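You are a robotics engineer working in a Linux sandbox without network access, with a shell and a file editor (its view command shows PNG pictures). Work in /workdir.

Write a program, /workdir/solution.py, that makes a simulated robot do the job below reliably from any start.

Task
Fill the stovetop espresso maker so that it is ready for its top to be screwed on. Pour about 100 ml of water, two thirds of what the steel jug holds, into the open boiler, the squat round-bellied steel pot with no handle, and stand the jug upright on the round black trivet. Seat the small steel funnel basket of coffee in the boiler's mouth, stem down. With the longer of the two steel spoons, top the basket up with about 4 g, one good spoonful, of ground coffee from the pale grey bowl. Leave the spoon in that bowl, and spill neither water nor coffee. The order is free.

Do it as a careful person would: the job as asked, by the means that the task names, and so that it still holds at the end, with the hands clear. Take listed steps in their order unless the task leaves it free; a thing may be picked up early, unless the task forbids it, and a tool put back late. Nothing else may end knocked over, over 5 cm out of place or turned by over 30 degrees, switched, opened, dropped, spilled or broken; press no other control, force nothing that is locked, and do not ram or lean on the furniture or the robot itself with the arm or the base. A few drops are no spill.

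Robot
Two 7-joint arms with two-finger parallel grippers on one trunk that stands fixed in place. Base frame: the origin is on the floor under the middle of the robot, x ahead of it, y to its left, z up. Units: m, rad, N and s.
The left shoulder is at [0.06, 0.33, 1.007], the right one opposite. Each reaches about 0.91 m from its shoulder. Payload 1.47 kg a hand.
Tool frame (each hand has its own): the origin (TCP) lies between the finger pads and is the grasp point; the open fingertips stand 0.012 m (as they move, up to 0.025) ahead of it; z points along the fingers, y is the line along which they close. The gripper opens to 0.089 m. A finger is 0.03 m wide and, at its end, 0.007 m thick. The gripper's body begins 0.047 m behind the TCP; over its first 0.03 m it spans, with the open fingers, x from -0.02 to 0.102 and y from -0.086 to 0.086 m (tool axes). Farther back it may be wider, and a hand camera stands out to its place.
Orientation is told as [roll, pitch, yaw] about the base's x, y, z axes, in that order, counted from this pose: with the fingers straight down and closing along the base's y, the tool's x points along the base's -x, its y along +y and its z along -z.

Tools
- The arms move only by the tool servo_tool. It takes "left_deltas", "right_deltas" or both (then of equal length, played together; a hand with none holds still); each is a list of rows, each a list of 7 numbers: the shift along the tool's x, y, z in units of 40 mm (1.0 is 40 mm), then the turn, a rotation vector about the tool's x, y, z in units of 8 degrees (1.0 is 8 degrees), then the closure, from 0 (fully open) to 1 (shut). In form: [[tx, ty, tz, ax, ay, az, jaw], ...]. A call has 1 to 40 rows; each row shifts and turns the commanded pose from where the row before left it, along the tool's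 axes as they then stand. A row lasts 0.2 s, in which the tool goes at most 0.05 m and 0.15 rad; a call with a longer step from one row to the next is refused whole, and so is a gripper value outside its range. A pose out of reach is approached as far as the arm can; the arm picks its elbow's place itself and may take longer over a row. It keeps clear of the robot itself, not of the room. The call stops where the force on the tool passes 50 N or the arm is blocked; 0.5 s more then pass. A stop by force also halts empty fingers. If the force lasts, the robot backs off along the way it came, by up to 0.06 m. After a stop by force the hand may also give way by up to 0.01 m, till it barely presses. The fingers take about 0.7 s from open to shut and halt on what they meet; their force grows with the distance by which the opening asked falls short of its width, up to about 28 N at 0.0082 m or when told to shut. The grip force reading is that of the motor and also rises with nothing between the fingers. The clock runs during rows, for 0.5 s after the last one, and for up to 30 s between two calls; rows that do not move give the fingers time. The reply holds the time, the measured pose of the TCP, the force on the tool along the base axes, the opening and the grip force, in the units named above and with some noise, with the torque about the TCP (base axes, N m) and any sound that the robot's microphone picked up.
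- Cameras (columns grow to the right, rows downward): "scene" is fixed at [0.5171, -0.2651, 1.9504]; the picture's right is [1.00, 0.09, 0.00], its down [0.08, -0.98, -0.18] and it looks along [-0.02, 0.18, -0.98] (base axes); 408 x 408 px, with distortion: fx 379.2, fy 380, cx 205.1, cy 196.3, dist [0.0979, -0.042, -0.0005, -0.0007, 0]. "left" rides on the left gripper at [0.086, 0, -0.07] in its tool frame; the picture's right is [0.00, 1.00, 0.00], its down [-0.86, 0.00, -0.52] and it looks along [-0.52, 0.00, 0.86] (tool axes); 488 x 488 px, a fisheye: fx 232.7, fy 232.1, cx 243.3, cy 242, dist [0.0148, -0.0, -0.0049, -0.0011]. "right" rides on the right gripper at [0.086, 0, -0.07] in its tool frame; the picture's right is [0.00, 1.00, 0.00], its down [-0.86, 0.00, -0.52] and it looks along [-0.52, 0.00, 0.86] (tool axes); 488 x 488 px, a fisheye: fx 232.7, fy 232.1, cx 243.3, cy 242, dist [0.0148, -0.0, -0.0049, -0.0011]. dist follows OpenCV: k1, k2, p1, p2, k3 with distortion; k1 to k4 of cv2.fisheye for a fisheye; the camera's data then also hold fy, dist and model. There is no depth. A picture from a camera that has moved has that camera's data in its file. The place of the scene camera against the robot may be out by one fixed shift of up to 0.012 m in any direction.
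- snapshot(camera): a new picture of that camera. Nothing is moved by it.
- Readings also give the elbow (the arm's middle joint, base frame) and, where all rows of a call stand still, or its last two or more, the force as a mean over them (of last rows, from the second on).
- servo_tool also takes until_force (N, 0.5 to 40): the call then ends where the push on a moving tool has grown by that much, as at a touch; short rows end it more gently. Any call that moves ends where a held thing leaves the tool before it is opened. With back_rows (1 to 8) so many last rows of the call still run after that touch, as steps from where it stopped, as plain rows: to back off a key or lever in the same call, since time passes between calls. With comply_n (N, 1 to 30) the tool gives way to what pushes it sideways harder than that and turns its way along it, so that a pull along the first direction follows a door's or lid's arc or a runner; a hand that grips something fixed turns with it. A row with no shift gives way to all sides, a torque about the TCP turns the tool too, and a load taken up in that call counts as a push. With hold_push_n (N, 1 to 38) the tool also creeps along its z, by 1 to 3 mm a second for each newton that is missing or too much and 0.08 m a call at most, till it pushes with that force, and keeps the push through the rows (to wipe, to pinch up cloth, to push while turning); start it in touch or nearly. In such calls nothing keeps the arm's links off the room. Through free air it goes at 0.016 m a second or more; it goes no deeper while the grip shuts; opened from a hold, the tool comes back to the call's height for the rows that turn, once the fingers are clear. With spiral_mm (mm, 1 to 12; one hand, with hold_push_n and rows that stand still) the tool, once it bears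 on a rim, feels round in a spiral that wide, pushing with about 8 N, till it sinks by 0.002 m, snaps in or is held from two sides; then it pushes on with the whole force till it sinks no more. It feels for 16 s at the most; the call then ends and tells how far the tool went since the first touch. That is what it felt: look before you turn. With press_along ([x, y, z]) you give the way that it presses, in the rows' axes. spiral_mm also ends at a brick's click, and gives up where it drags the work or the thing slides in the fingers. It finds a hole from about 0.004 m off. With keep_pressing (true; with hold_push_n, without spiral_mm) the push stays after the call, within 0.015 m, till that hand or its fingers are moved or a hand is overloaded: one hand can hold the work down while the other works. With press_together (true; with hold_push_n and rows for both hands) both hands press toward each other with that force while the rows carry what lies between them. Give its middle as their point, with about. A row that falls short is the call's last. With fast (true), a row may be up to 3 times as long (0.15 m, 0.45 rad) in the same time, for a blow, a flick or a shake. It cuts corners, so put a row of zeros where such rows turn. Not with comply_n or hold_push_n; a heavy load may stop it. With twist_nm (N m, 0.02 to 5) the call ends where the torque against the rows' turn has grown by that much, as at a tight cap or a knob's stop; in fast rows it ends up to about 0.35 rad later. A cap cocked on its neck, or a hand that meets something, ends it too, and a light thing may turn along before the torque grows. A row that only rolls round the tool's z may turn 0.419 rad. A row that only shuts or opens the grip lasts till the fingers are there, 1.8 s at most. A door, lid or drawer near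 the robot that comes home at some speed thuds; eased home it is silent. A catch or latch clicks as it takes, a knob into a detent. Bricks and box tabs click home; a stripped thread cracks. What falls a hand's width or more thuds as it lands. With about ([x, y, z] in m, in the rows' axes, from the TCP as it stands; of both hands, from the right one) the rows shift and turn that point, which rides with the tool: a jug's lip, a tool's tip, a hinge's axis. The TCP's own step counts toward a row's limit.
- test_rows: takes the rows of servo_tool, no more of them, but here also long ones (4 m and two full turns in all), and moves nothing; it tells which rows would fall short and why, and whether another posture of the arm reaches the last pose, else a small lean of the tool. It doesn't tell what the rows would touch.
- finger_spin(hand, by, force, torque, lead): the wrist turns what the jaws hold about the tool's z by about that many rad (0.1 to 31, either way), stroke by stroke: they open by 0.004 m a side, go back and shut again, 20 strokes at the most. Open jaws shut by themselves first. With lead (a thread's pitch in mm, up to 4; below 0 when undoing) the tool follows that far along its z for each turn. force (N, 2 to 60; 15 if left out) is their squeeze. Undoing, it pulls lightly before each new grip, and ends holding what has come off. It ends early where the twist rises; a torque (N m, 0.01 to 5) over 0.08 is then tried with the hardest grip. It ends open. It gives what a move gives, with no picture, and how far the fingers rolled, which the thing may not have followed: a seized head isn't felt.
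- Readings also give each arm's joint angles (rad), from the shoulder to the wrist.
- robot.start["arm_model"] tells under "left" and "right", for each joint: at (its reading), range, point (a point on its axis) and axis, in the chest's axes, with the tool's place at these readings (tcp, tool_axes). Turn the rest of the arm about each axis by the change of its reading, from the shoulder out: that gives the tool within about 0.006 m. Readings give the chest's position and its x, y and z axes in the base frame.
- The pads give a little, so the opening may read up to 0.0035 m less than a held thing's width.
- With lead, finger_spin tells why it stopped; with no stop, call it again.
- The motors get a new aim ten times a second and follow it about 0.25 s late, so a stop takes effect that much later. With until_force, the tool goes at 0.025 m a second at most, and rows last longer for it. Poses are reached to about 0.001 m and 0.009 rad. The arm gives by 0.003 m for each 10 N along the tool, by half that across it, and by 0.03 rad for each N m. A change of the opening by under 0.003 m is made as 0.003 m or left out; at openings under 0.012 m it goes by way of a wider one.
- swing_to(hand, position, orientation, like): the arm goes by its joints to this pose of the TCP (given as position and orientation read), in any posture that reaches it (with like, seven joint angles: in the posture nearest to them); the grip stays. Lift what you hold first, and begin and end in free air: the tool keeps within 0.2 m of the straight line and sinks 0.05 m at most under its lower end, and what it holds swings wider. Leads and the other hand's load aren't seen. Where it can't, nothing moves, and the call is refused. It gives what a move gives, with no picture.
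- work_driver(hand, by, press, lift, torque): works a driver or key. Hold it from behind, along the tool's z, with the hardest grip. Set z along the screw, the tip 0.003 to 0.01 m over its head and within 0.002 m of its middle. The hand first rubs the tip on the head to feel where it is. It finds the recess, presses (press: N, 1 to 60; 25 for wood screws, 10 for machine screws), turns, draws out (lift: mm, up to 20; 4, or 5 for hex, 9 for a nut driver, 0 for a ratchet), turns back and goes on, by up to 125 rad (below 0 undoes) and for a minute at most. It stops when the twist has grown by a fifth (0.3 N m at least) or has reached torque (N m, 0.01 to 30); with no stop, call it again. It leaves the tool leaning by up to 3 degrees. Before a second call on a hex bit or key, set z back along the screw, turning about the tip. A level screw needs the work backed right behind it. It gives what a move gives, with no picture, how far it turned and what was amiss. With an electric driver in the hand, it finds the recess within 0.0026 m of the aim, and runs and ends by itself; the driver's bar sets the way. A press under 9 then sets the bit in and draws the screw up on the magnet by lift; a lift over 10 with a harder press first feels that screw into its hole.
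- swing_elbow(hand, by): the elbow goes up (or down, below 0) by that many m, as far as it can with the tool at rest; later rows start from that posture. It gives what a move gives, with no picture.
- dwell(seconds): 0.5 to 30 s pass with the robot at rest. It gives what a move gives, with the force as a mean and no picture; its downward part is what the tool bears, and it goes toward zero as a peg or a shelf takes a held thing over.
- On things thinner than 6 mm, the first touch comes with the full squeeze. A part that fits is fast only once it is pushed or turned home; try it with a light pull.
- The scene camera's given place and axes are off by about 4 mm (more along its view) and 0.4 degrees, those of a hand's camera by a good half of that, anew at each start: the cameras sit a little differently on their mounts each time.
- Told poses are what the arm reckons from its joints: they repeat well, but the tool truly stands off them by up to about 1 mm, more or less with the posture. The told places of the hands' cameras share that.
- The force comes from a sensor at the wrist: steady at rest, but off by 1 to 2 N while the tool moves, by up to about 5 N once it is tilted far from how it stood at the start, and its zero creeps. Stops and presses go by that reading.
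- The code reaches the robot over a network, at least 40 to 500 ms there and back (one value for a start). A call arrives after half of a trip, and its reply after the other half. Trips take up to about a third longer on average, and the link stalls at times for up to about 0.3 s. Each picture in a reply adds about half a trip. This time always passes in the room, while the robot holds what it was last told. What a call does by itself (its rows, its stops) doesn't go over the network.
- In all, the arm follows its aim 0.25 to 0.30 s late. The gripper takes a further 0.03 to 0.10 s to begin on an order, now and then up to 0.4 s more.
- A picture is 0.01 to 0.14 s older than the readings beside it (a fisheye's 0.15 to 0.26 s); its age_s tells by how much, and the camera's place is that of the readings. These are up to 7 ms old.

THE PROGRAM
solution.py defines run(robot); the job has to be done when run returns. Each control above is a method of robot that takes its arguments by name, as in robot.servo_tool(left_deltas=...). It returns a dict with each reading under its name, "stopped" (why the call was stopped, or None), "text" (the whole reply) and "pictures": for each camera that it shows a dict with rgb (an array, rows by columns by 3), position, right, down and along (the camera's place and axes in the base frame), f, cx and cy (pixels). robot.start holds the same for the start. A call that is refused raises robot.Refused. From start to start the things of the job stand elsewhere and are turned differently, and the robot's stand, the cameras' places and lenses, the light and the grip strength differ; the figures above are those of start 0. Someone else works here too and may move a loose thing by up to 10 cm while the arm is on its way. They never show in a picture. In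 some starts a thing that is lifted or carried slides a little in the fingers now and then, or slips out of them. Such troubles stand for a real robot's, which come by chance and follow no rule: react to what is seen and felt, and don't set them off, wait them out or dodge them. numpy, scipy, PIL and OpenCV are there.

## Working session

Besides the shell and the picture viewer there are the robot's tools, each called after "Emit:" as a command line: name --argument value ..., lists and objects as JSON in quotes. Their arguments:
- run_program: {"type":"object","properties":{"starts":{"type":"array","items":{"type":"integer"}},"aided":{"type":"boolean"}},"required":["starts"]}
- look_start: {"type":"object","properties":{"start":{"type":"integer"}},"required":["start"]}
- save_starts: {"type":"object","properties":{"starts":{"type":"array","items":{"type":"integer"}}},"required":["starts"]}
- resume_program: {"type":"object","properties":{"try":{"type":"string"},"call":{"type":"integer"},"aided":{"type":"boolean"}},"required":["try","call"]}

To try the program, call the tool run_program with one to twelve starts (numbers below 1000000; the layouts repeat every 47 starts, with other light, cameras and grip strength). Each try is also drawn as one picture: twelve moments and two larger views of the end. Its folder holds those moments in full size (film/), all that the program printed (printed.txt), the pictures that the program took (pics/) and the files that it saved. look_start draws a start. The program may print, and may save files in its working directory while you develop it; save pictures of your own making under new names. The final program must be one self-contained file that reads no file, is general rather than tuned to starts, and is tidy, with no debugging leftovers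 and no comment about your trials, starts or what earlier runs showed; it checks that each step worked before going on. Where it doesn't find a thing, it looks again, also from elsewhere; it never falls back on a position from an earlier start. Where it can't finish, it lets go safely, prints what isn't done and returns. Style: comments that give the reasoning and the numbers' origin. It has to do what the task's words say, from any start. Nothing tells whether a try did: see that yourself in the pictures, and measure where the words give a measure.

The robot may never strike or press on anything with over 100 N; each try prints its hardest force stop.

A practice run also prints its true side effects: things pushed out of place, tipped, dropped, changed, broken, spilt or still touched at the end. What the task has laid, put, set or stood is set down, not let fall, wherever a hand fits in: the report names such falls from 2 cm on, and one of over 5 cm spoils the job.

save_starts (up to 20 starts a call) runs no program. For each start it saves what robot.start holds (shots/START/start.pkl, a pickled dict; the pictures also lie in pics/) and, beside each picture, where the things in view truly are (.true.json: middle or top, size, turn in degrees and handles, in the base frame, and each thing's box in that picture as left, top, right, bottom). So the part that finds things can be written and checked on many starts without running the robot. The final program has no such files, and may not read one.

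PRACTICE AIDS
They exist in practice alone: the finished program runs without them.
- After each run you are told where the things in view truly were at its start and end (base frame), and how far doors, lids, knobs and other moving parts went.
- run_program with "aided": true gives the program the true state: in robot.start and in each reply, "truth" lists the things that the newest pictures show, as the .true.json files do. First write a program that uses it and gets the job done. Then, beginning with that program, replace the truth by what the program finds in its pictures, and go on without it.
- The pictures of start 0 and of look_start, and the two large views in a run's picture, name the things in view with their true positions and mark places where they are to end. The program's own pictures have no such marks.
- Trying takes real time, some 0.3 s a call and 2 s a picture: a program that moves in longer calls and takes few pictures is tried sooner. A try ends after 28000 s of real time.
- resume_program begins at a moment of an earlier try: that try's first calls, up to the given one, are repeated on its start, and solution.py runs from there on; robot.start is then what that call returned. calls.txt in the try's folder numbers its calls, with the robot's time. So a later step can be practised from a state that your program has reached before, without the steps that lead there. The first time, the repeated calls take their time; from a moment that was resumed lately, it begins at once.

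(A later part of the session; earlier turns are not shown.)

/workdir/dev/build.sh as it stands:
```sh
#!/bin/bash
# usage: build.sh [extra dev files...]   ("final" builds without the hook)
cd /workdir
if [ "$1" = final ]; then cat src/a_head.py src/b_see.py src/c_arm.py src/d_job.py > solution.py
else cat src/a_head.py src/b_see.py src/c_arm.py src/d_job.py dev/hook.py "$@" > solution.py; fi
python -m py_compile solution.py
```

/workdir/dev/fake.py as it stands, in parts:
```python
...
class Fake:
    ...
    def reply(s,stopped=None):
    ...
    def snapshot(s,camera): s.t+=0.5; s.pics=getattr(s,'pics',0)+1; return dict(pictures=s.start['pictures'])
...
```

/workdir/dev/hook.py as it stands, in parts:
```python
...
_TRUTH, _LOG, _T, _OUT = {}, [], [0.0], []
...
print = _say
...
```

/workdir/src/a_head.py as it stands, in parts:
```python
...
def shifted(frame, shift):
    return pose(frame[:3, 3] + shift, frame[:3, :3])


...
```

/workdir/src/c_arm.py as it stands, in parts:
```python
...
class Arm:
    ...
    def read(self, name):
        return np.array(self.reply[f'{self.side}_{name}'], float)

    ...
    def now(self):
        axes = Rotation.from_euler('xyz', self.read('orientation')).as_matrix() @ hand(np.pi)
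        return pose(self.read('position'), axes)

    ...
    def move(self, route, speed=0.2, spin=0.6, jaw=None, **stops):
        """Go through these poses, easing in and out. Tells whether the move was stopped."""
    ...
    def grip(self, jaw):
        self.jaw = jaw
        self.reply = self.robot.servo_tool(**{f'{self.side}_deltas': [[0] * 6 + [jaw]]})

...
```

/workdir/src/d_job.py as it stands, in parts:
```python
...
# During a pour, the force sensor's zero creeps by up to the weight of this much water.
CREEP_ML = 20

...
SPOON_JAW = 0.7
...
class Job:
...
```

```bash
cd /workdir; grep -l 'left the tool' runs/*/out.txt | sort -V | while read f; do echo "== $f"; grep -B3 'stopped: .*left the tool' $f | grep -v '^Setback' | cut -c1-150; done | tail -120
```

```text
== runs/028_start7/out.txt
[108 t=172] stand_jug  (23.4s real)
   plan park: cost 0.07 q [-0.6 -0.5  0.   1.8 -0.   1.9  2.6] -> [-0.6 -0.5  0.   1.8 -0.   1.9  2.6]
   plan take the basket: cost 0.05 q [-0.  -0.   0.   1.6  0.   1.6 -0. ] -> [-0.  -0.   0.   2.  -0.   1.1 -0. ]
   [122 t=191.5] stopped: stopped in row 5 (left hand): the held thing left the tool; the commanded pose is now the measured one
--
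    ~~~~~~^^^^^^^^^^^^^^^
  File "solution.py", line 291, in go
    raise Setback(f'the {self.side} hand was stopped: {self.reply["stopped"]}')
<run_path>.Setback: the left hand was stopped: stopped in row 5 (left hand): the held thing left the tool; the commanded pose is now the measured one
== runs/036_start0/out.txt
  find 130 seat_basket/lift_basket/approach basket err -2.9,-1.9 moved 1.3 [0.74, 0.66]
  inspect 137 seat_basket/deliver/inspect basket (0.64) change 2.5mm 0.3d gap 0.0668 err [-1.2  0.3 -1.7] tilt 0.3/0
   plan seat the basket: cost 0.07 q [ 0.6  0.1  0.1  1.8 -0.   1.2  1.1] -> [ 0.4  0.3 -0.1  1.6  0.   1.3  1. ]
   [139 t=234.9] stopped: stopped in row 10 (left hand): the held thing left the tool; the commanded pose is now the measured one
== runs/036_start21/out.txt
  find 153 move_spoon/lift_spoon/approach spoon err 0.3,1.1 0.5d moved 0.6 [0.6, 0.52, 0.31]
  find 155 move_spoon/lift_spoon/approach spoon err 0.3,2.6 0.6d moved 1.6 [0.51, 0.33, 0.3]
[162 t=331] lift_spoon (40s real)
   [163 t=333.3] stopped: stopped in row 7 (right hand): the held thing left the tool; the commanded pose is now the measured one
== runs/037_start0/out.txt
238.2 [0.534 0.094 1.072] rel [ 3. -1. 29.] tilt 0 gap 0.0668 27.4 [ 0.4 -0.1 -0.4]
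239.1 [0.546 0.11  1.072] rel [ 3. -0. 29.] tilt 0 gap 0.0668 28.0 [ 0.2  0.2 -0.3]
240.3 [0.558 0.126 1.072] rel [ 3. -3. 55.] tilt 8 gap 0.0671 0.1 [ 0.3 -0.1 -0.2]
   [21 t=241.1] stopped: stopped in row 1 (left hand): the held thing left the tool; the commanded pose is now the measured one
== runs/038_start21/out.txt
336.9 [ 0.688 -0.14   1.003] rel [-8. -0. 21.] tilt 3 gap 0.0088 27.7
338.9 [ 0.682 -0.142  1.019] rel [-8. -1. 21.] tilt 3 gap 0.0088 28.1
340.8 [ 0.673 -0.144  1.034] rel [ 56. -26. 113.] tilt 157 gap 0.008 1.4
   [13 t=342.4] stopped: stopped in row 1 (right hand): the held thing left the tool; the commanded pose is now the measured one
== runs/059_start24/out.txt
[95 t=162] lift_spoon (30s real)
  inspect 96 scoop/deliver/inspect spoon (0.00) change 0.0mm 0.0d gap 0.0076 err [0.1 0.7 0.1] tilt 0.1/17
   plan scoop: cost 4.58 q [ 0.1  0.6  0.3  1.5  1.2  0.8 -1.9] -> [-0.3  0.5  0.7  1.7  1.3  0.  -1.7]
   [99 t=168.6] stopped: stopped in row 10 (left hand): the held thing left the tool; the commanded pose is now the measured one
--
    ~~~~~~~~~~~~~~^^^^^^^^^^^^^^^
  File "solution.py", line 495, in go
    raise Setback(f'the {self.side} hand was stopped: {self.reply["stopped"]}')
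<run_path>.Setback: the left hand was stopped: stopped in row 10 (left hand): the held thing left the tool; the commanded pose is now the measured one
== runs/063_start31/out.txt
  find 198 move_spoon/lift_spoon/approach spoon err 0.4,-0.3 -0.8d moved 0.3 [0.62, 0.54, 0.28]
  find 200 move_spoon/lift_spoon/approach spoon err 0.5,-0.4 -0.7d moved 0.1 [0.67, 0.59, 0.28]
  find 202 move_spoon/lift_spoon/approach spoon err 0.8,-0.3 -0.7d moved 0.3 [0.69, 0.61, 0.35]
   [209 t=340.0] stopped: stopped in row 4 (right hand): the held thing left the tool; the commanded pose is now the measured one
== runs/063_start32/out.txt
  find 199 move_spoon/lift_spoon/approach spoon err 1.6,0.1 0.3d moved 0.5 [0.59, 0.51, 0.41]
  find 201 move_spoon/lift_spoon/approach spoon err 1.0,0.8 0.1d moved 0.8 [0.56, 0.48, 0.35]
[208 t=322] lift_spoon (36s real)
   [209 t=323.4] stopped: stopped in row 5 (right hand): the held thing left the tool; the commanded pose is now the measured one
== runs/063_start36/out.txt
  find 245 take_spoon/lift_spoon/approach spoon err 0.3,-0.9 0.5d moved 2.4 [0.63, 0.55, 0.3]
  find 247 take_spoon/lift_spoon/approach spoon err -0.5,-1.3 0.5d moved 0.8 [0.59, 0.51, 0.29]
  find 249 take_spoon/lift_spoon/approach spoon err -0.6,-1.2 0.5d moved 0.1 [0.59, 0.51, 0.3]
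   [256 t=394.5] stopped: stopped in row 4 (left hand): the held thing left the tool; the commanded pose is now the measured one
== runs/066_start3/out.txt
  find 154 take_spoon/lift_spoon/approach spoon err 0.5,0.8 0.3d moved 3.2 (0.61)
  find 156 take_spoon/lift_spoon/approach spoon err -1.2,2.6 0.1d moved 2.5 (0.64)
  find 158 take_spoon/lift_spoon/approach spoon err -0.7,1.3 0.2d moved 1.4 (0.64)
   [166 t=270.2] stopped: stopped in row 4 (left hand): the held thing left the tool; the commanded pose is now the measured one
== runs/067_start102/out.txt
  find 220 take_spoon/lift_spoon/approach spoon err 0.4,-0.3 0.6d moved 3.6 (0.52)
  find 222 take_spoon/lift_spoon/approach spoon err 0.8,-0.7 0.6d moved 0.6 (0.50)
  find 224 take_spoon/lift_spoon/approach spoon err 2.0,-0.9 -0.1d moved 1.2 (0.49)
   [232 t=383.2] stopped: stopped in row 4 (left hand): the held thing left the tool; the commanded pose is now the measured one
== runs/069_start107/out.txt
  find 212 take_spoon/lift_spoon/approach spoon err 0.9,1.1 0.1d moved 2.9 (0.61)
  find 214 take_spoon/lift_spoon/approach spoon err 0.8,1.1 0.1d moved 0.2 (0.62)
  find 216 take_spoon/lift_spoon/approach spoon err 1.6,1.2 0.0d moved 0.9 (0.46)
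   [224 t=427.0] stopped: stopped in row 5 (left hand): the held thing left the tool; the commanded pose is now the measured one
--
  find 251 take_spoon/lift_spoon/approach spoon err 0.7,1.6 -0.1d moved 1.8 (0.59)
  find 253 take_spoon/lift_spoon/approach spoon err 1.0,1.7 -0.2d moved 0.3 (0.60)
  find 255 take_spoon/lift_spoon/approach spoon err 1.6,1.9 -0.1d moved 0.7 (0.58)
   [263 t=503.8] stopped: stopped in row 4 (left hand): the held thing left the tool; the commanded pose is now the measured one
```

```bash
cd /workdir; sed -n '195,270p' runs/069_start107/calls.txt | cut -c1-170; ls runs | cut -d_ -f1 | uniq -c | awk '$1>=6' | tr '\n' ' '
```

```text
195 371.0 s servo_tool
196 372.4 s servo_tool
197 374.1 s servo_tool
198 376.9 s servo_tool
199 379.8 s swing_to
200 380.2 s test_rows
201 382.6 s servo_tool
202 384.4 s servo_tool
203 387.3 s servo_tool
204 388.6 s servo_tool
205 390.7 s servo_tool
206 393.3 s servo_tool
207 395.0 s servo_tool
208 398.2 s swing_to
209 398.6 s test_rows
210 403.0 s swing_to
211 403.5 s test_rows
212 403.9 s snapshot
213 407.8 s servo_tool
214 408.3 s snapshot
215 411.4 s servo_tool
216 411.8 s snapshot
217 414.9 s servo_tool
218 418.5 s servo_tool
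219 419.7 s servo_tool
220 421.0 s servo_tool
221 422.4 s servo_tool
222 423.6 s servo_tool
223 425.0 s servo_tool
224 427.0 s servo_tool
225 428.9 s servo_tool
226 431.5 s servo_tool
227 434.3 s swing_to
228 434.7 s test_rows
229 435.1 s snapshot
230 439.1 s swing_to
231 439.5 s test_rows
232 439.9 s snapshot
233 442.0 s swing_to
234 442.5 s test_rows
235 442.9 s snapshot
236 445.4 s swing_to
237 445.9 s test_rows
238 448.5 s swing_to
239 449.0 s test_rows
240 449.4 s snapshot
241 453.3 s swing_to
242 453.7 s test_rows
243 454.2 s snapshot
244 456.6 s swing_to
245 457.0 s test_rows
246 457.5 s snapshot
247 476.2 s swing_to
248 476.6 s test_rows
249 480.9 s swing_to
250 481.4 s test_rows
251 481.8 s snapshot
252 484.9 s servo_tool
253 485.4 s snapshot
254 488.5 s servo_tool
255 489.0 s snapshot
256 491.8 s servo_tool
257 495.3 s servo_tool
258 496.5 s servo_tool
259 497.8 s servo_tool
260 499.2 s servo_tool
261 500.5 s servo_tool
262 501.9 s servo_tool
263 503.8 s servo_tool
264 505.5 s servo_tool
265 508.1 s servo_tool
266 510.7 s swing_to
267 511.1 s test_rows
268 511.5 s snapshot
269 515.1 s swing_to
270 515.5 s test_rows
     10 018       6 035       8 036      12 056       6 059      12 063      10 066      12 067       6 068      12 069 
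```

```bash
cd /workdir; ls runs/069_start107 runs/069_start107/film | head -40; grep -n -A60 'seat_basket (' runs/069_start107/out.txt | cut -c1-170
```

```text
runs/069_start107:
calls.txt
film
film.png
log.pkl
out.txt
pics
printed.txt
solution.py

runs/069_start107/film:
00_0s.png
01_23s.png
02_72s.png
03_103s.png
04_133s.png
05_172s.png
06_218s.png
07_258s.png
08_322s.png
09_425s.png
10_531s.png
11_653s.png
59:[179 t=340] seat_basket (192s real)
60-   plan take the spoon: cost 0.13 q [0.3 0.3 0.  1.3 0.  1.6 1.7] -> [0.3 0.6 0.  1.3 0.  1.2 1.7]
61-  find 185 move_spoon/lift_spoon/approach spoon err -0.5,0.0 -0.5d moved 1.2 (0.54)
62-  find 187 move_spoon/lift_spoon/approach spoon err -0.8,0.7 -0.4d moved 0.8 (0.52)
63-  find 189 move_spoon/lift_spoon/approach spoon err -0.7,0.9 -0.3d moved 0.2 (0.55)
64-[197 t=374] lift_spoon (38s real)
65-   pinch right skew (0,) gap 0.0084
66-   plan lay the spoon down: cost 0.17 q [0.6 0.3 0.  1.3 0.  1.6 0.1] -> [ 0.6  0.3  0.   1.7 -0.   1.1  0.1]
67-[205 t=391] move_spoon (64s real)
68-   plan take the spoon: cost 0.49 q [ 0.4  0.4  0.   1.2  0.5  2.  -2.1] -> [ 0.5  0.8  0.   1.1  0.5  1.7 -2.2]
69-  find 212 take_spoon/lift_spoon/approach spoon err 0.9,1.1 0.1d moved 2.9 (0.61)
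70-  find 214 take_spoon/lift_spoon/approach spoon err 0.8,1.1 0.1d moved 0.2 (0.62)
71-  find 216 take_spoon/lift_spoon/approach spoon err 1.6,1.2 0.0d moved 0.9 (0.46)
72-   [224 t=427.0] stopped: stopped in row 5 (left hand): the held thing left the tool; the commanded pose is now the measured one
73-Setback: the left hand was stopped: stopped in row 5 (left hand): the held thing left the tool; the commanded pose is now the measured one.
74-  find 246 recover/survey/tour bowl err 0.7,0.6 (0.72)
75-  find 246 recover/survey/tour trivet err -1.7,1.2 (0.53)
76-  find 246 recover/survey/tour jug err -0.9,0.3 2.2d (0.43)
77-  find 246 recover/survey/tour boiler err 1.0,0.1 (0.74)
78-  find 246 recover/survey/tour spoon err 1.0,-0.2 -0.1d (0.38)
79-  find 246 recover/survey/tour spoon err -2.0,0.9 -1.9d (0.27)
80-[246 t=457] survey (70s real)
81-[246 t=457] recover (80s real)
82-   plan take the spoon: cost 0.77 q [-0.3  0.6  1.1  1.2  0.1  1.8 -1.8] -> [-0.1  0.8  1.   1.3 -0.1  1.5 -1.9]
83-  find 251 take_spoon/lift_spoon/approach spoon err 0.7,1.6 -0.1d moved 1.8 (0.59)
84-  find 253 take_spoon/lift_spoon/approach spoon err 1.0,1.7 -0.2d moved 0.3 (0.60)
85-  find 255 take_spoon/lift_spoon/approach spoon err 1.6,1.9 -0.1d moved 0.7 (0.58)
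86-   [263 t=503.8] stopped: stopped in row 4 (left hand): the held thing left the tool; the commanded pose is now the measured one
87-Setback: the left hand was stopped: stopped in row 4 (left hand): the held thing left the tool; the commanded pose is now the measured one.
88-  find 285 recover/survey/tour bowl err 0.4,0.3 (0.72)
89-  find 285 recover/survey/tour trivet err -1.8,1.7 (0.54)
90-  find 285 recover/survey/tour jug err -0.6,0.5 2.0d (0.42)
91-  find 285 recover/survey/tour boiler err 1.2,-0.1 (0.75)
92-  find 285 recover/survey/tour spoon err 0.9,0.2 0.1d (0.40)
93-  find 285 recover/survey/tour spoon err 3.2,-2.7 -2.1d (0.29)
94-[285 t=535] survey (67s real)
95-[285 t=535] recover (74s real)
96-   plan take the spoon: cost 0.82 q [-0.   0.5  0.6  1.2  0.5  2.  -2. ] -> [ 0.1  0.8  0.5  1.1  0.3  1.7 -2.1]
97-  find 290 take_spoon/lift_spoon/approach spoon err 0.2,2.3 0.1d moved 2.2 (0.53)
98-  find 292 take_spoon/lift_spoon/approach spoon err 0.9,2.3 0.2d moved 0.7 (0.57)
99-  find 294 take_spoon/lift_spoon/approach spoon err 1.9,1.9 -0.3d moved 1.0 (0.52)
100-[302 t=583] lift_spoon (56s real)
101-   pinch left skew () gap 0.0072
102-roll 0 0.48
103-heap 0.00
104-  inspect 305 scoop/deliver/inspect spoon (0.48) change 0.0mm 0.0d gap 0.0072 err [-0.7  1.1 -2.1] tilt 0.4/2
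105-   plan scoop: cost 0.90 q [ 0.1  0.7  0.5  1.2  0.3  1.7 -2.1] -> [-0.4  0.3  0.3  1.6  0.7  1.4 -1.9]
106-  inspect 309 scoop/deliver/inspect spoon (0.48) change 0.0mm 0.0d gap 0.0072 err [-1.3  0.3 -2.8] tilt 0.4/2
107-  find 309 scoop/deliver/inspect bowl err 1.1,1.0 moved 1.0 (0.61)
108-heap 0.99
109-[312 t=602] scoop (47s real)
110-  inspect 313 tip_in/deliver/inspect spoon (0.17) change 0.0mm 0.0d gap 0.0072 err [-2.   0.3 -2.7] tilt 0.1/3
111-   plan empty the spoon: cost 0.29 q [-0.4  0.3  0.3  1.6  0.7  1.4 -1.9] -> [-0.4  0.5  0.9  1.3  0.2  2.2  0. ]
112-  inspect 317 tip_in/deliver/inspect spoon (0.17) change 0.0mm 0.0d gap 0.0072 err [-0.9  0.5 -2.5] tilt 0.2/3
113-  find 317 tip_in/deliver/inspect boiler err 1.6,2.1 moved 2.2 (0.79)
114-heap 0.00
115-[322 t=632] tip_in (73s real)
116-  inspect 323 leave_spoon/deliver/inspect spoon (0.30) change 0.0mm 0.0d gap 0.0072 err [-1.2  0.2 -2.6] tilt 0.2/3
117-   plan leave the spoon: cost 0.10 q [-0.8 -0.   0.5  2.   0.7  1.7 -2.3] -> [-0.5  0.3  0.6  1.7  0.4  1.2 -1.7]
118-  inspect 327 leave_spoon/deliver/inspect spoon (0.30) change 0.0mm 0.0d gap 0.0072 err [-1.4 -0.1 -2.6] tilt 0.1/3
119-  find 327 leave_spoon/deliver/inspect bowl err 1.3,0.4 moved 0.6 (0.54)
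```

```bash
cd /workdir; ls runs/069_start107/pics | wc -l; ls runs/069_start107/pics | tail -30 | tr '\n' ' '; cat dev/r20.py | head -40; cat dev/pre.py; cat dev/model.sh; cat dev/spoon.py
```

```text
146
326_right.json 326_right.png 331_left.json 331_left.png 334_left.json 334_left.png 336_left.json 336_left.png 345_left.json 345_left.png 346_left.json 346_left.png 347_left.json 347_left.png 351_left.json 351_left.png 355_left.json 355_left.png 356_left.json 356_left.png 360_left.json 360_left.png 366_left.json 366_left.png 367_left.json 367_left.png 371_left.json 371_left.png 376_left.json 376_left.png _LIMIT = 750
def _run(robot):
    job=_resumed(robot); job.lodged=True; job.things.pop('basket',None); job.things['boiler']=at_height(job.things['boiler'],SEATED_RIM)
    job.survey()
    print(job.attempt(job.top_up), job.attempt(job.leave_spoon), job.attempt(job.finish))

def _resumed(robot):
    robot.start.setdefault('arm_model', _MODEL)
    robot.start['pictures'] = {c: robot.snapshot(camera=c)['pictures'][c] for c in ('scene', 'left', 'right')}
    job = Job(robot)
    for n in BULK:
        if _true(n) is not None: job.things[n] = _true(n)
    return job
#!/bin/bash
# writes dev/model.py with the arm model of a start (resumed runs may lack it)
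python - "$1" <<'P'
import pickle,sys
s=pickle.load(open(f'/workdir/shots/{int(sys.argv[1])%47}/start.pkl','rb'))
open('/workdir/dev/model.py','w').write('\n_MODEL = '+repr(s['arm_model'])+'\n')
P
import pickle,sys,glob
for d in sorted(glob.glob(f'/workdir/runs/{sys.argv[1]}*')):
    L=pickle.load(open(d+'/log.pkl','rb')); s=[]
    for e in L:
        if e['tag']=='start' or 'spoon' not in e['fresh']: continue
        t=e['truth']['spoon']
        k={'move_spoon/lift_spoon/approach':'m','take_spoon/lift_spoon/approach':'a'}.get(e['tag'], 'R' if 'see_roll' in e['tag'] else 'i' if e.get('in_hand',[0])[0]=='spoon' else 's' if 'survey' in e['tag'] else '')
        if k and (not s or s[-1]!=k+str(t['tilt'])): s.append(k+str(t['tilt']))
    print(d.split('/')[-1],' '.join(s))
```

```bash
cd /workdir; cat > dev/r22.py <<'E'
_LOUD = True
def _run(robot):
    robot.start.setdefault('arm_model', _MODEL)
    job = Job(robot); arm = job.left; arm.jaw = SPOON_JAW
    def tell(tag):
        robot.snapshot(camera='left'); t = _TRUTH.get('spoon')
        print(tag, 'tcp', arm.now[:3, 3].round(4), 'gap', arm.gap, 'grip', arm.read('finger_force'), 'F', arm.read('contact_force'), 'spoon', t and (t['centre'], t['tilt'], t['yaw']))
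    print('axes z', arm.now[:3, 2].round(2), 'x', arm.now[:3, 0].round(2))
    tell('start')
    for jaw in (0.76, 0.89, 0.84, 1.0):
        arm.grip(jaw); tell(jaw)
    for i in range(12):
        if arm.move([shifted(arm.now, 0.004 * Z)], speed=0.04): print(arm.reply['stopped']); tell('stop'); break
        tell('up')
E
dev/model.sh 107; dev/build.sh dev/model.py dev/pre.py dev/r22.py
```

```text
(no output)
```

Emit:
resume_program --try "069_start107" --call 219 --aided true

```text
start 107: the program ran to its end; ended at 443 s after 25 calls; force stops 0; side effects: none; picture: runs/070_start107/film.png
truly, at the start (base frame, m): steel milk jug middle [0.359, -0.131, 0.965], turned 136.0 degrees; espresso maker boiler middle [0.396, 0.11, 0.944], turned 15.0 degrees; trivet top [0.607, -0.369, 0.928], turned -64.0 degrees; coffee funnel basket middle [0.408, 0.353, 0.941], turned -62.0 degrees; moka pot top [0.396, 0.11, 0.914], turned 15.0 degrees; spoon middle [0.655, -0.13, 0.921], turned 104.0 degrees; cereal bowl middle [0.616, 0.194, 0.942], turned -100.0 degrees; trivet middle [0.607, -0.369, 0.919], turned -64.0 degrees
truly, at the end (base frame, m): steel milk jug middle [0.588, -0.369, 0.983], turned 179.0 degrees; espresso maker boiler middle [0.396, 0.11, 0.944], turned 15.0 degrees; trivet top [0.607, -0.369, 0.928], turned -64.0 degrees; coffee funnel basket middle [0.397, 0.11, 0.948], turned -79.0 degrees; moka pot top [0.396, 0.11, 0.914], turned 15.0 degrees; spoon middle [0.536, -0.031, 0.92], turned -154.0 degrees; cereal bowl middle [0.616, 0.194, 0.942], turned -100.0 degrees; trivet middle [0.607, -0.369, 0.919], turned -64.0 degrees; espresso maker top middle [0.86, 0.071, 0.972], turned -90.0 degrees; espresso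 maker lid middle [0.86, 0.072, 1.029], turned to -0.0 degrees (shut 0.0, open 108.0); sponge middle [0.61, -0.58, 0.926]
truly, parts that move: espresso maker lid turns from 0 (shut) to 108 (open) degrees: -0 at the start, -0 to -0 on the way, -0 at the end; cloth cupboard drawer slides from 0 (shut) to 475 (open) mm: 0 at the start, 0 to 0 on the way, 0 at the end; top cutlery unit drawer slides from 0 (shut) to 475 (open) mm: 0 at the start, 0 to 0 on the way, 0 at the end; swing-top jar lid turns from 0 (shut) to 192 (open) degrees: 192 at the start, 192 to 192 on the way, 192 at the end
axes z [-0.52 -0.25 -0.82] x [-0.74 -0.36  0.57]
start tcp [ 0.5242 -0.0368  0.9385] gap 0.0268 grip 0.0 F [-0.1  0.1  0.2] spoon ([0.525, -0.037, 0.92], 1, -154.0)
0.76 tcp [ 0.5241 -0.0367  0.9384] gap 0.0216 grip 0.0 F [0.2 0.4 0. ] spoon ([0.525, -0.037, 0.92], 1, -154.0)
0.89 tcp [ 0.5241 -0.0368  0.9383] gap 0.0096 grip 0.1 F [0.2 0.1 0.2] spoon ([0.525, -0.037, 0.92], 1, -154.0)
0.84 tcp [ 0.5241 -0.0368  0.9383] gap 0.0148 grip 0.1 F [0.1 0.4 0.2] spoon ([0.525, -0.037, 0.92], 1, -154.0)
1.0 tcp [ 0.5242 -0.0368  0.9383] gap 0.0072 grip 27.6 F [-0.1  0.3  0. ] spoon ([0.525, -0.037, 0.92], 2, -154.0)
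up tcp [ 0.524  -0.0367  0.9427] gap 0.0072 grip 27.4 F [ 0.  -0.1 -0.4] spoon ([0.525, -0.037, 0.924], 2, -154.0)
up tcp [ 0.524  -0.0368  0.9463] gap 0.0072 grip 27.3 F [ 0.1 -0.3 -0.6] spoon ([0.525, -0.037, 0.928], 2, -154.0)
up tcp [ 0.5242 -0.0365  0.9504] gap 0.0072 grip 27.9 F [ 0.4  0.  -0.4] spoon ([0.525, -0.037, 0.932], 2, -154.0)
up tcp [ 0.5242 -0.0368  0.9543] gap 0.0072 grip 27.8 F [ 0.6 -0.1  0. ] spoon ([0.525, -0.037, 0.935], 2, -154.0)
up tcp [ 0.5239 -0.0367  0.9578] gap 0.0072 grip 28.0 F [ 0.  -0.3 -0.2] spoon ([0.525, -0.037, 0.939], 2, -154.0)
up tcp [ 0.5238 -0.0368  0.9625] gap 0.0072 grip 27.5 F [ 0.2 -0.2  0. ] spoon ([0.525, -0.037, 0.943], 2, -154.0)
up tcp [ 0.5248 -0.0362  0.9661] gap 0.0072 grip 0.1 F [-0.1 -0.3  0.2] spoon ([0.536, -0.031, 0.92], 1, -154.0)
   [24 t=441.7] stopped: stopped in row 1 (left hand): the held thing left the tool; the commanded pose is now the measured one
stopped in row 1 (left hand): the held thing left the tool; the commanded pose is now the measured one
stop tcp [ 0.5245 -0.0363  0.9674] gap 0.0 grip 22.5 F [-0.2  0.1  0.3] spoon ([0.536, -0.031, 0.92], 1, -154.0)
```

```bash
cd /workdir; cat dev/r21.py; ls runs | grep ^068; for d in runs/068*; do cat $d/printed.txt | tail -3; done; awk 'length>120' src/*.py | wc -l;  awk 'length>130' src/*.py | wc -l
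```

```text
_LIMIT = 300
def _run(robot):
    job = Job(robot); arm = job.right
    for n in BULK: job.things[n] = _true(n)
    job.lift_jug()
    bearing = job.deliver('pour', POURING, step=2)
    job.things['boiler'] = shifted(job.things['boiler'], 0.11 * heading(bearing))
    T = lambda t: job.poses(POURING._replace(steps=[(0.01, 0.04, -t)]), bearing)
    for t in (56, 60, 62, 64, 66, 68, 70, 72):
        arm.move(T(t), spin=0.2); job.view(arm); print(t, arm.reply['text'][-200:].replace('\n', ' | ') if 'ound' in arm.reply['text'] or 'heard' in arm.reply['text'] else '')
    arm.move(T(90) + T(105), spin=0.3); arm.lift_force(4); print(arm.reply['text']); job.view(arm); print('tilt', _TRUTH['steel milk jug']['tilt'])
068_start106
068_start31
068_start470012
068_start4751
068_start9433
068_start98
36
13
```

```bash
cd /workdir; sed -i 's/^CREEP_ML = 20/CREEP_ML = 30/' src/d_job.py; grep -nE '^.{121,}$' src/*.py
```

```text
src/a_head.py:80:    """Axes of a hand that points down, with its camera on the side of `bearing` and its fingertips swung that way by `lean`."""
src/b_see.py:30:            mirrored(dense([(x, 7.7, z) for x, z in ((41, -15), (52, -12.6), (63.5, -15), (73, -22.5), (78, -33), (79, -45))], 11))),
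src/b_see.py:35:    'spoon': (mirrored(dense([(29.5, 0, 0), (29, 6.3, 0), (25.2, 10.3, 0), (18.2, 14.8, 0), (8, 18.8, 0), (-2, 20.1, 0), (-10, 19.6, 0),
src/b_see.py:37:              mirrored(dense([(-34, 3, 3), (-42, 3, 4), (-65, 3.6, 0.5), (-95, 5, -5), (-135, 6.2, -11.5), (-157, 6, -12.5)], 25))),
src/b_see.py:40:OUTLINE['upturned spoon'] = tuple([line * (1, 1, -1) @ turn(Y, 3 * DEG).T for line in lines] for lines in OUTLINE['spoon'])
src/b_see.py:168:        worth = view.shows(view.pixels(points)) * (view.fineness(points) / view.focal[0]) ** 3 * (view.position[2] - middle[2]) ** 2
src/b_see.py:177:            np.add.at(stamp, (cells.imag.astype(int), cells.real.astype(int)), (np.diff(line) / np.abs(np.diff(line))) ** 2)
src/b_see.py:178:        scores = np.maximum(scores, sum(cv2.filter2D(part(field), -1, part(stamp), borderType=cv2.BORDER_CONSTANT) for part in (np.real, np.imag)))
src/b_see.py:196:    """A thing's best pose at the height of a guess, within reach of it and on a place that is `free`, and its agreement.
src/b_see.py:202:        return sorted((view for view in views if view.shows(view.pixels(place))), key=lambda view: -view.fineness(place))[:5]
src/b_see.py:209:        return fit(seeing(frame), name, frames[agreement(seeing(frame), name, frames, 0.0025).argmax()], spread, count=30)
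src/b_see.py:216:        places = [frame for frame, _ in sorted(map(best_turned, filter(plausible, places[:14])), key=lambda pair: -pair[1])]
src/c_arm.py:94:        return np.vstack([self.balls(angles, self.gap, load)[0], [*self.shoulder, 0.14], [*(self.shoulder + elbow) / 2, 0.11]])
src/d_job.py:71:                                         (0.006, 0.007, 45), (0.008, 0.009, 52, -30), (0.012, 0.011, 55, -85), (0.012, 0.022, 55, -85)])
src/d_job.py:131:                found.append(np.hypot(aside.clip(0), above.clip(0)) + np.maximum(aside, above).clip(None, 0) - balls[..., 3])
src/d_job.py:147:        gaps.append(np.min([np.linalg.norm(centres - ball[:3], axis=-1) - radii - ball[3] - 0.02 for ball in other.bulk(load)], 0))
src/d_job.py:265:        """Swing an arm to the start of its best plan, and return both. One that is out over the counter has the first try."""
src/d_job.py:325:                fits = [self.find(name, views, at_height(guess, height), 0.2 if self.known(name) else 0.5) for height in heights]
src/d_job.py:338:        """Find a thing again, which someone may have moved by 0.1. Tells whether it is still in its place, or None if it isn't seen."""
src/d_job.py:365:                # The last look has to show the thing. The fingers may hide the spoon then, so for it an earlier one will do.
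src/d_job.py:413:                plans = with_sequel(plans, lambda plan: self.deliveries(arm, name, self.in_hand, sequel, plan.angles[-1]))
src/d_job.py:458:            lambda plan: self.deliveries(self.right, 'jug', np.linalg.solve(plan.route[-1], plan.note), POURING, plan.angles[-1]))
src/d_job.py:526:        """Pour till the jug, as seen in the fingers, has stood for long enough at the tilt that lets out `wanted` ml in all."""
src/d_job.py:600:                           lambda plan: self.deliveries(arm, 'basket', np.linalg.inv(BASKET_GRIP), LODGING, plan.angles[-1]))
src/d_job.py:638:        return pose(middle + np.sin(tilt) * (FLANGE_RADIUS * Z + 0.013 * heading(bearing)), turn(Z, bearing) @ turn(Y, tilt))
src/d_job.py:643:        routes = [[pose(middle + along * heading(bearing) + up * Z, hand(bearing, 25 * DEG)) for along, up in ((-0.03, 0.14), (-0.14, 0.07))]
src/d_job.py:645:        arm, plan = self.either_arm('look at the basket', lambda arm: self.plans(arm, [Option(0, route) for route in routes], swing=True))
src/d_job.py:673:                options.append(Option(tilt - lean, [shifted(basket @ grip, 0.04 * Z)] + [step @ grip for step in steps]))
src/d_job.py:720:                options.append(Option(cost, [self.overhead(arm, down), self.overhead(arm, down, down[2, 3] + 0.04), down], (i, j)))
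src/d_job.py:726:        above, down = self.approach(arm, 'spoon', lambda spoon: self.spoon_plans(arm, [skewed(spoon, skew)], grips), wide)
src/d_job.py:769:        grips = [(abs(lean) / 100, self.spoon_grip(facing, lean)) for facing in (0, 180) for lean in (-20, 0, 20, 35, 50, 62)]
src/d_job.py:779:                choices += [put._replace(cost=put.cost + worth[put.note[0]], note=(arm, places[put.note[0]], grip, skews[pick.note[0]]))
src/d_job.py:845:                # From some 14 degrees on, the squeeze slowly rolls it further. Put back level, it may be pinched better.
src/d_job.py:955:    steps = [('find the things', job.survey), ('pour the water', job.pour), ('stand the jug on the trivet', job.stand_jug),
src/d_job.py:956:             ('seat the basket', job.seat_basket), ('top up the coffee', job.top_up), ('leave the spoon in the bowl', job.leave_spoon)]
src/d_job.py:960:    print('Not done: ' + '; '.join(task for task, _ in steps) + '.' if steps else 'The espresso maker is ready for its top.')
```

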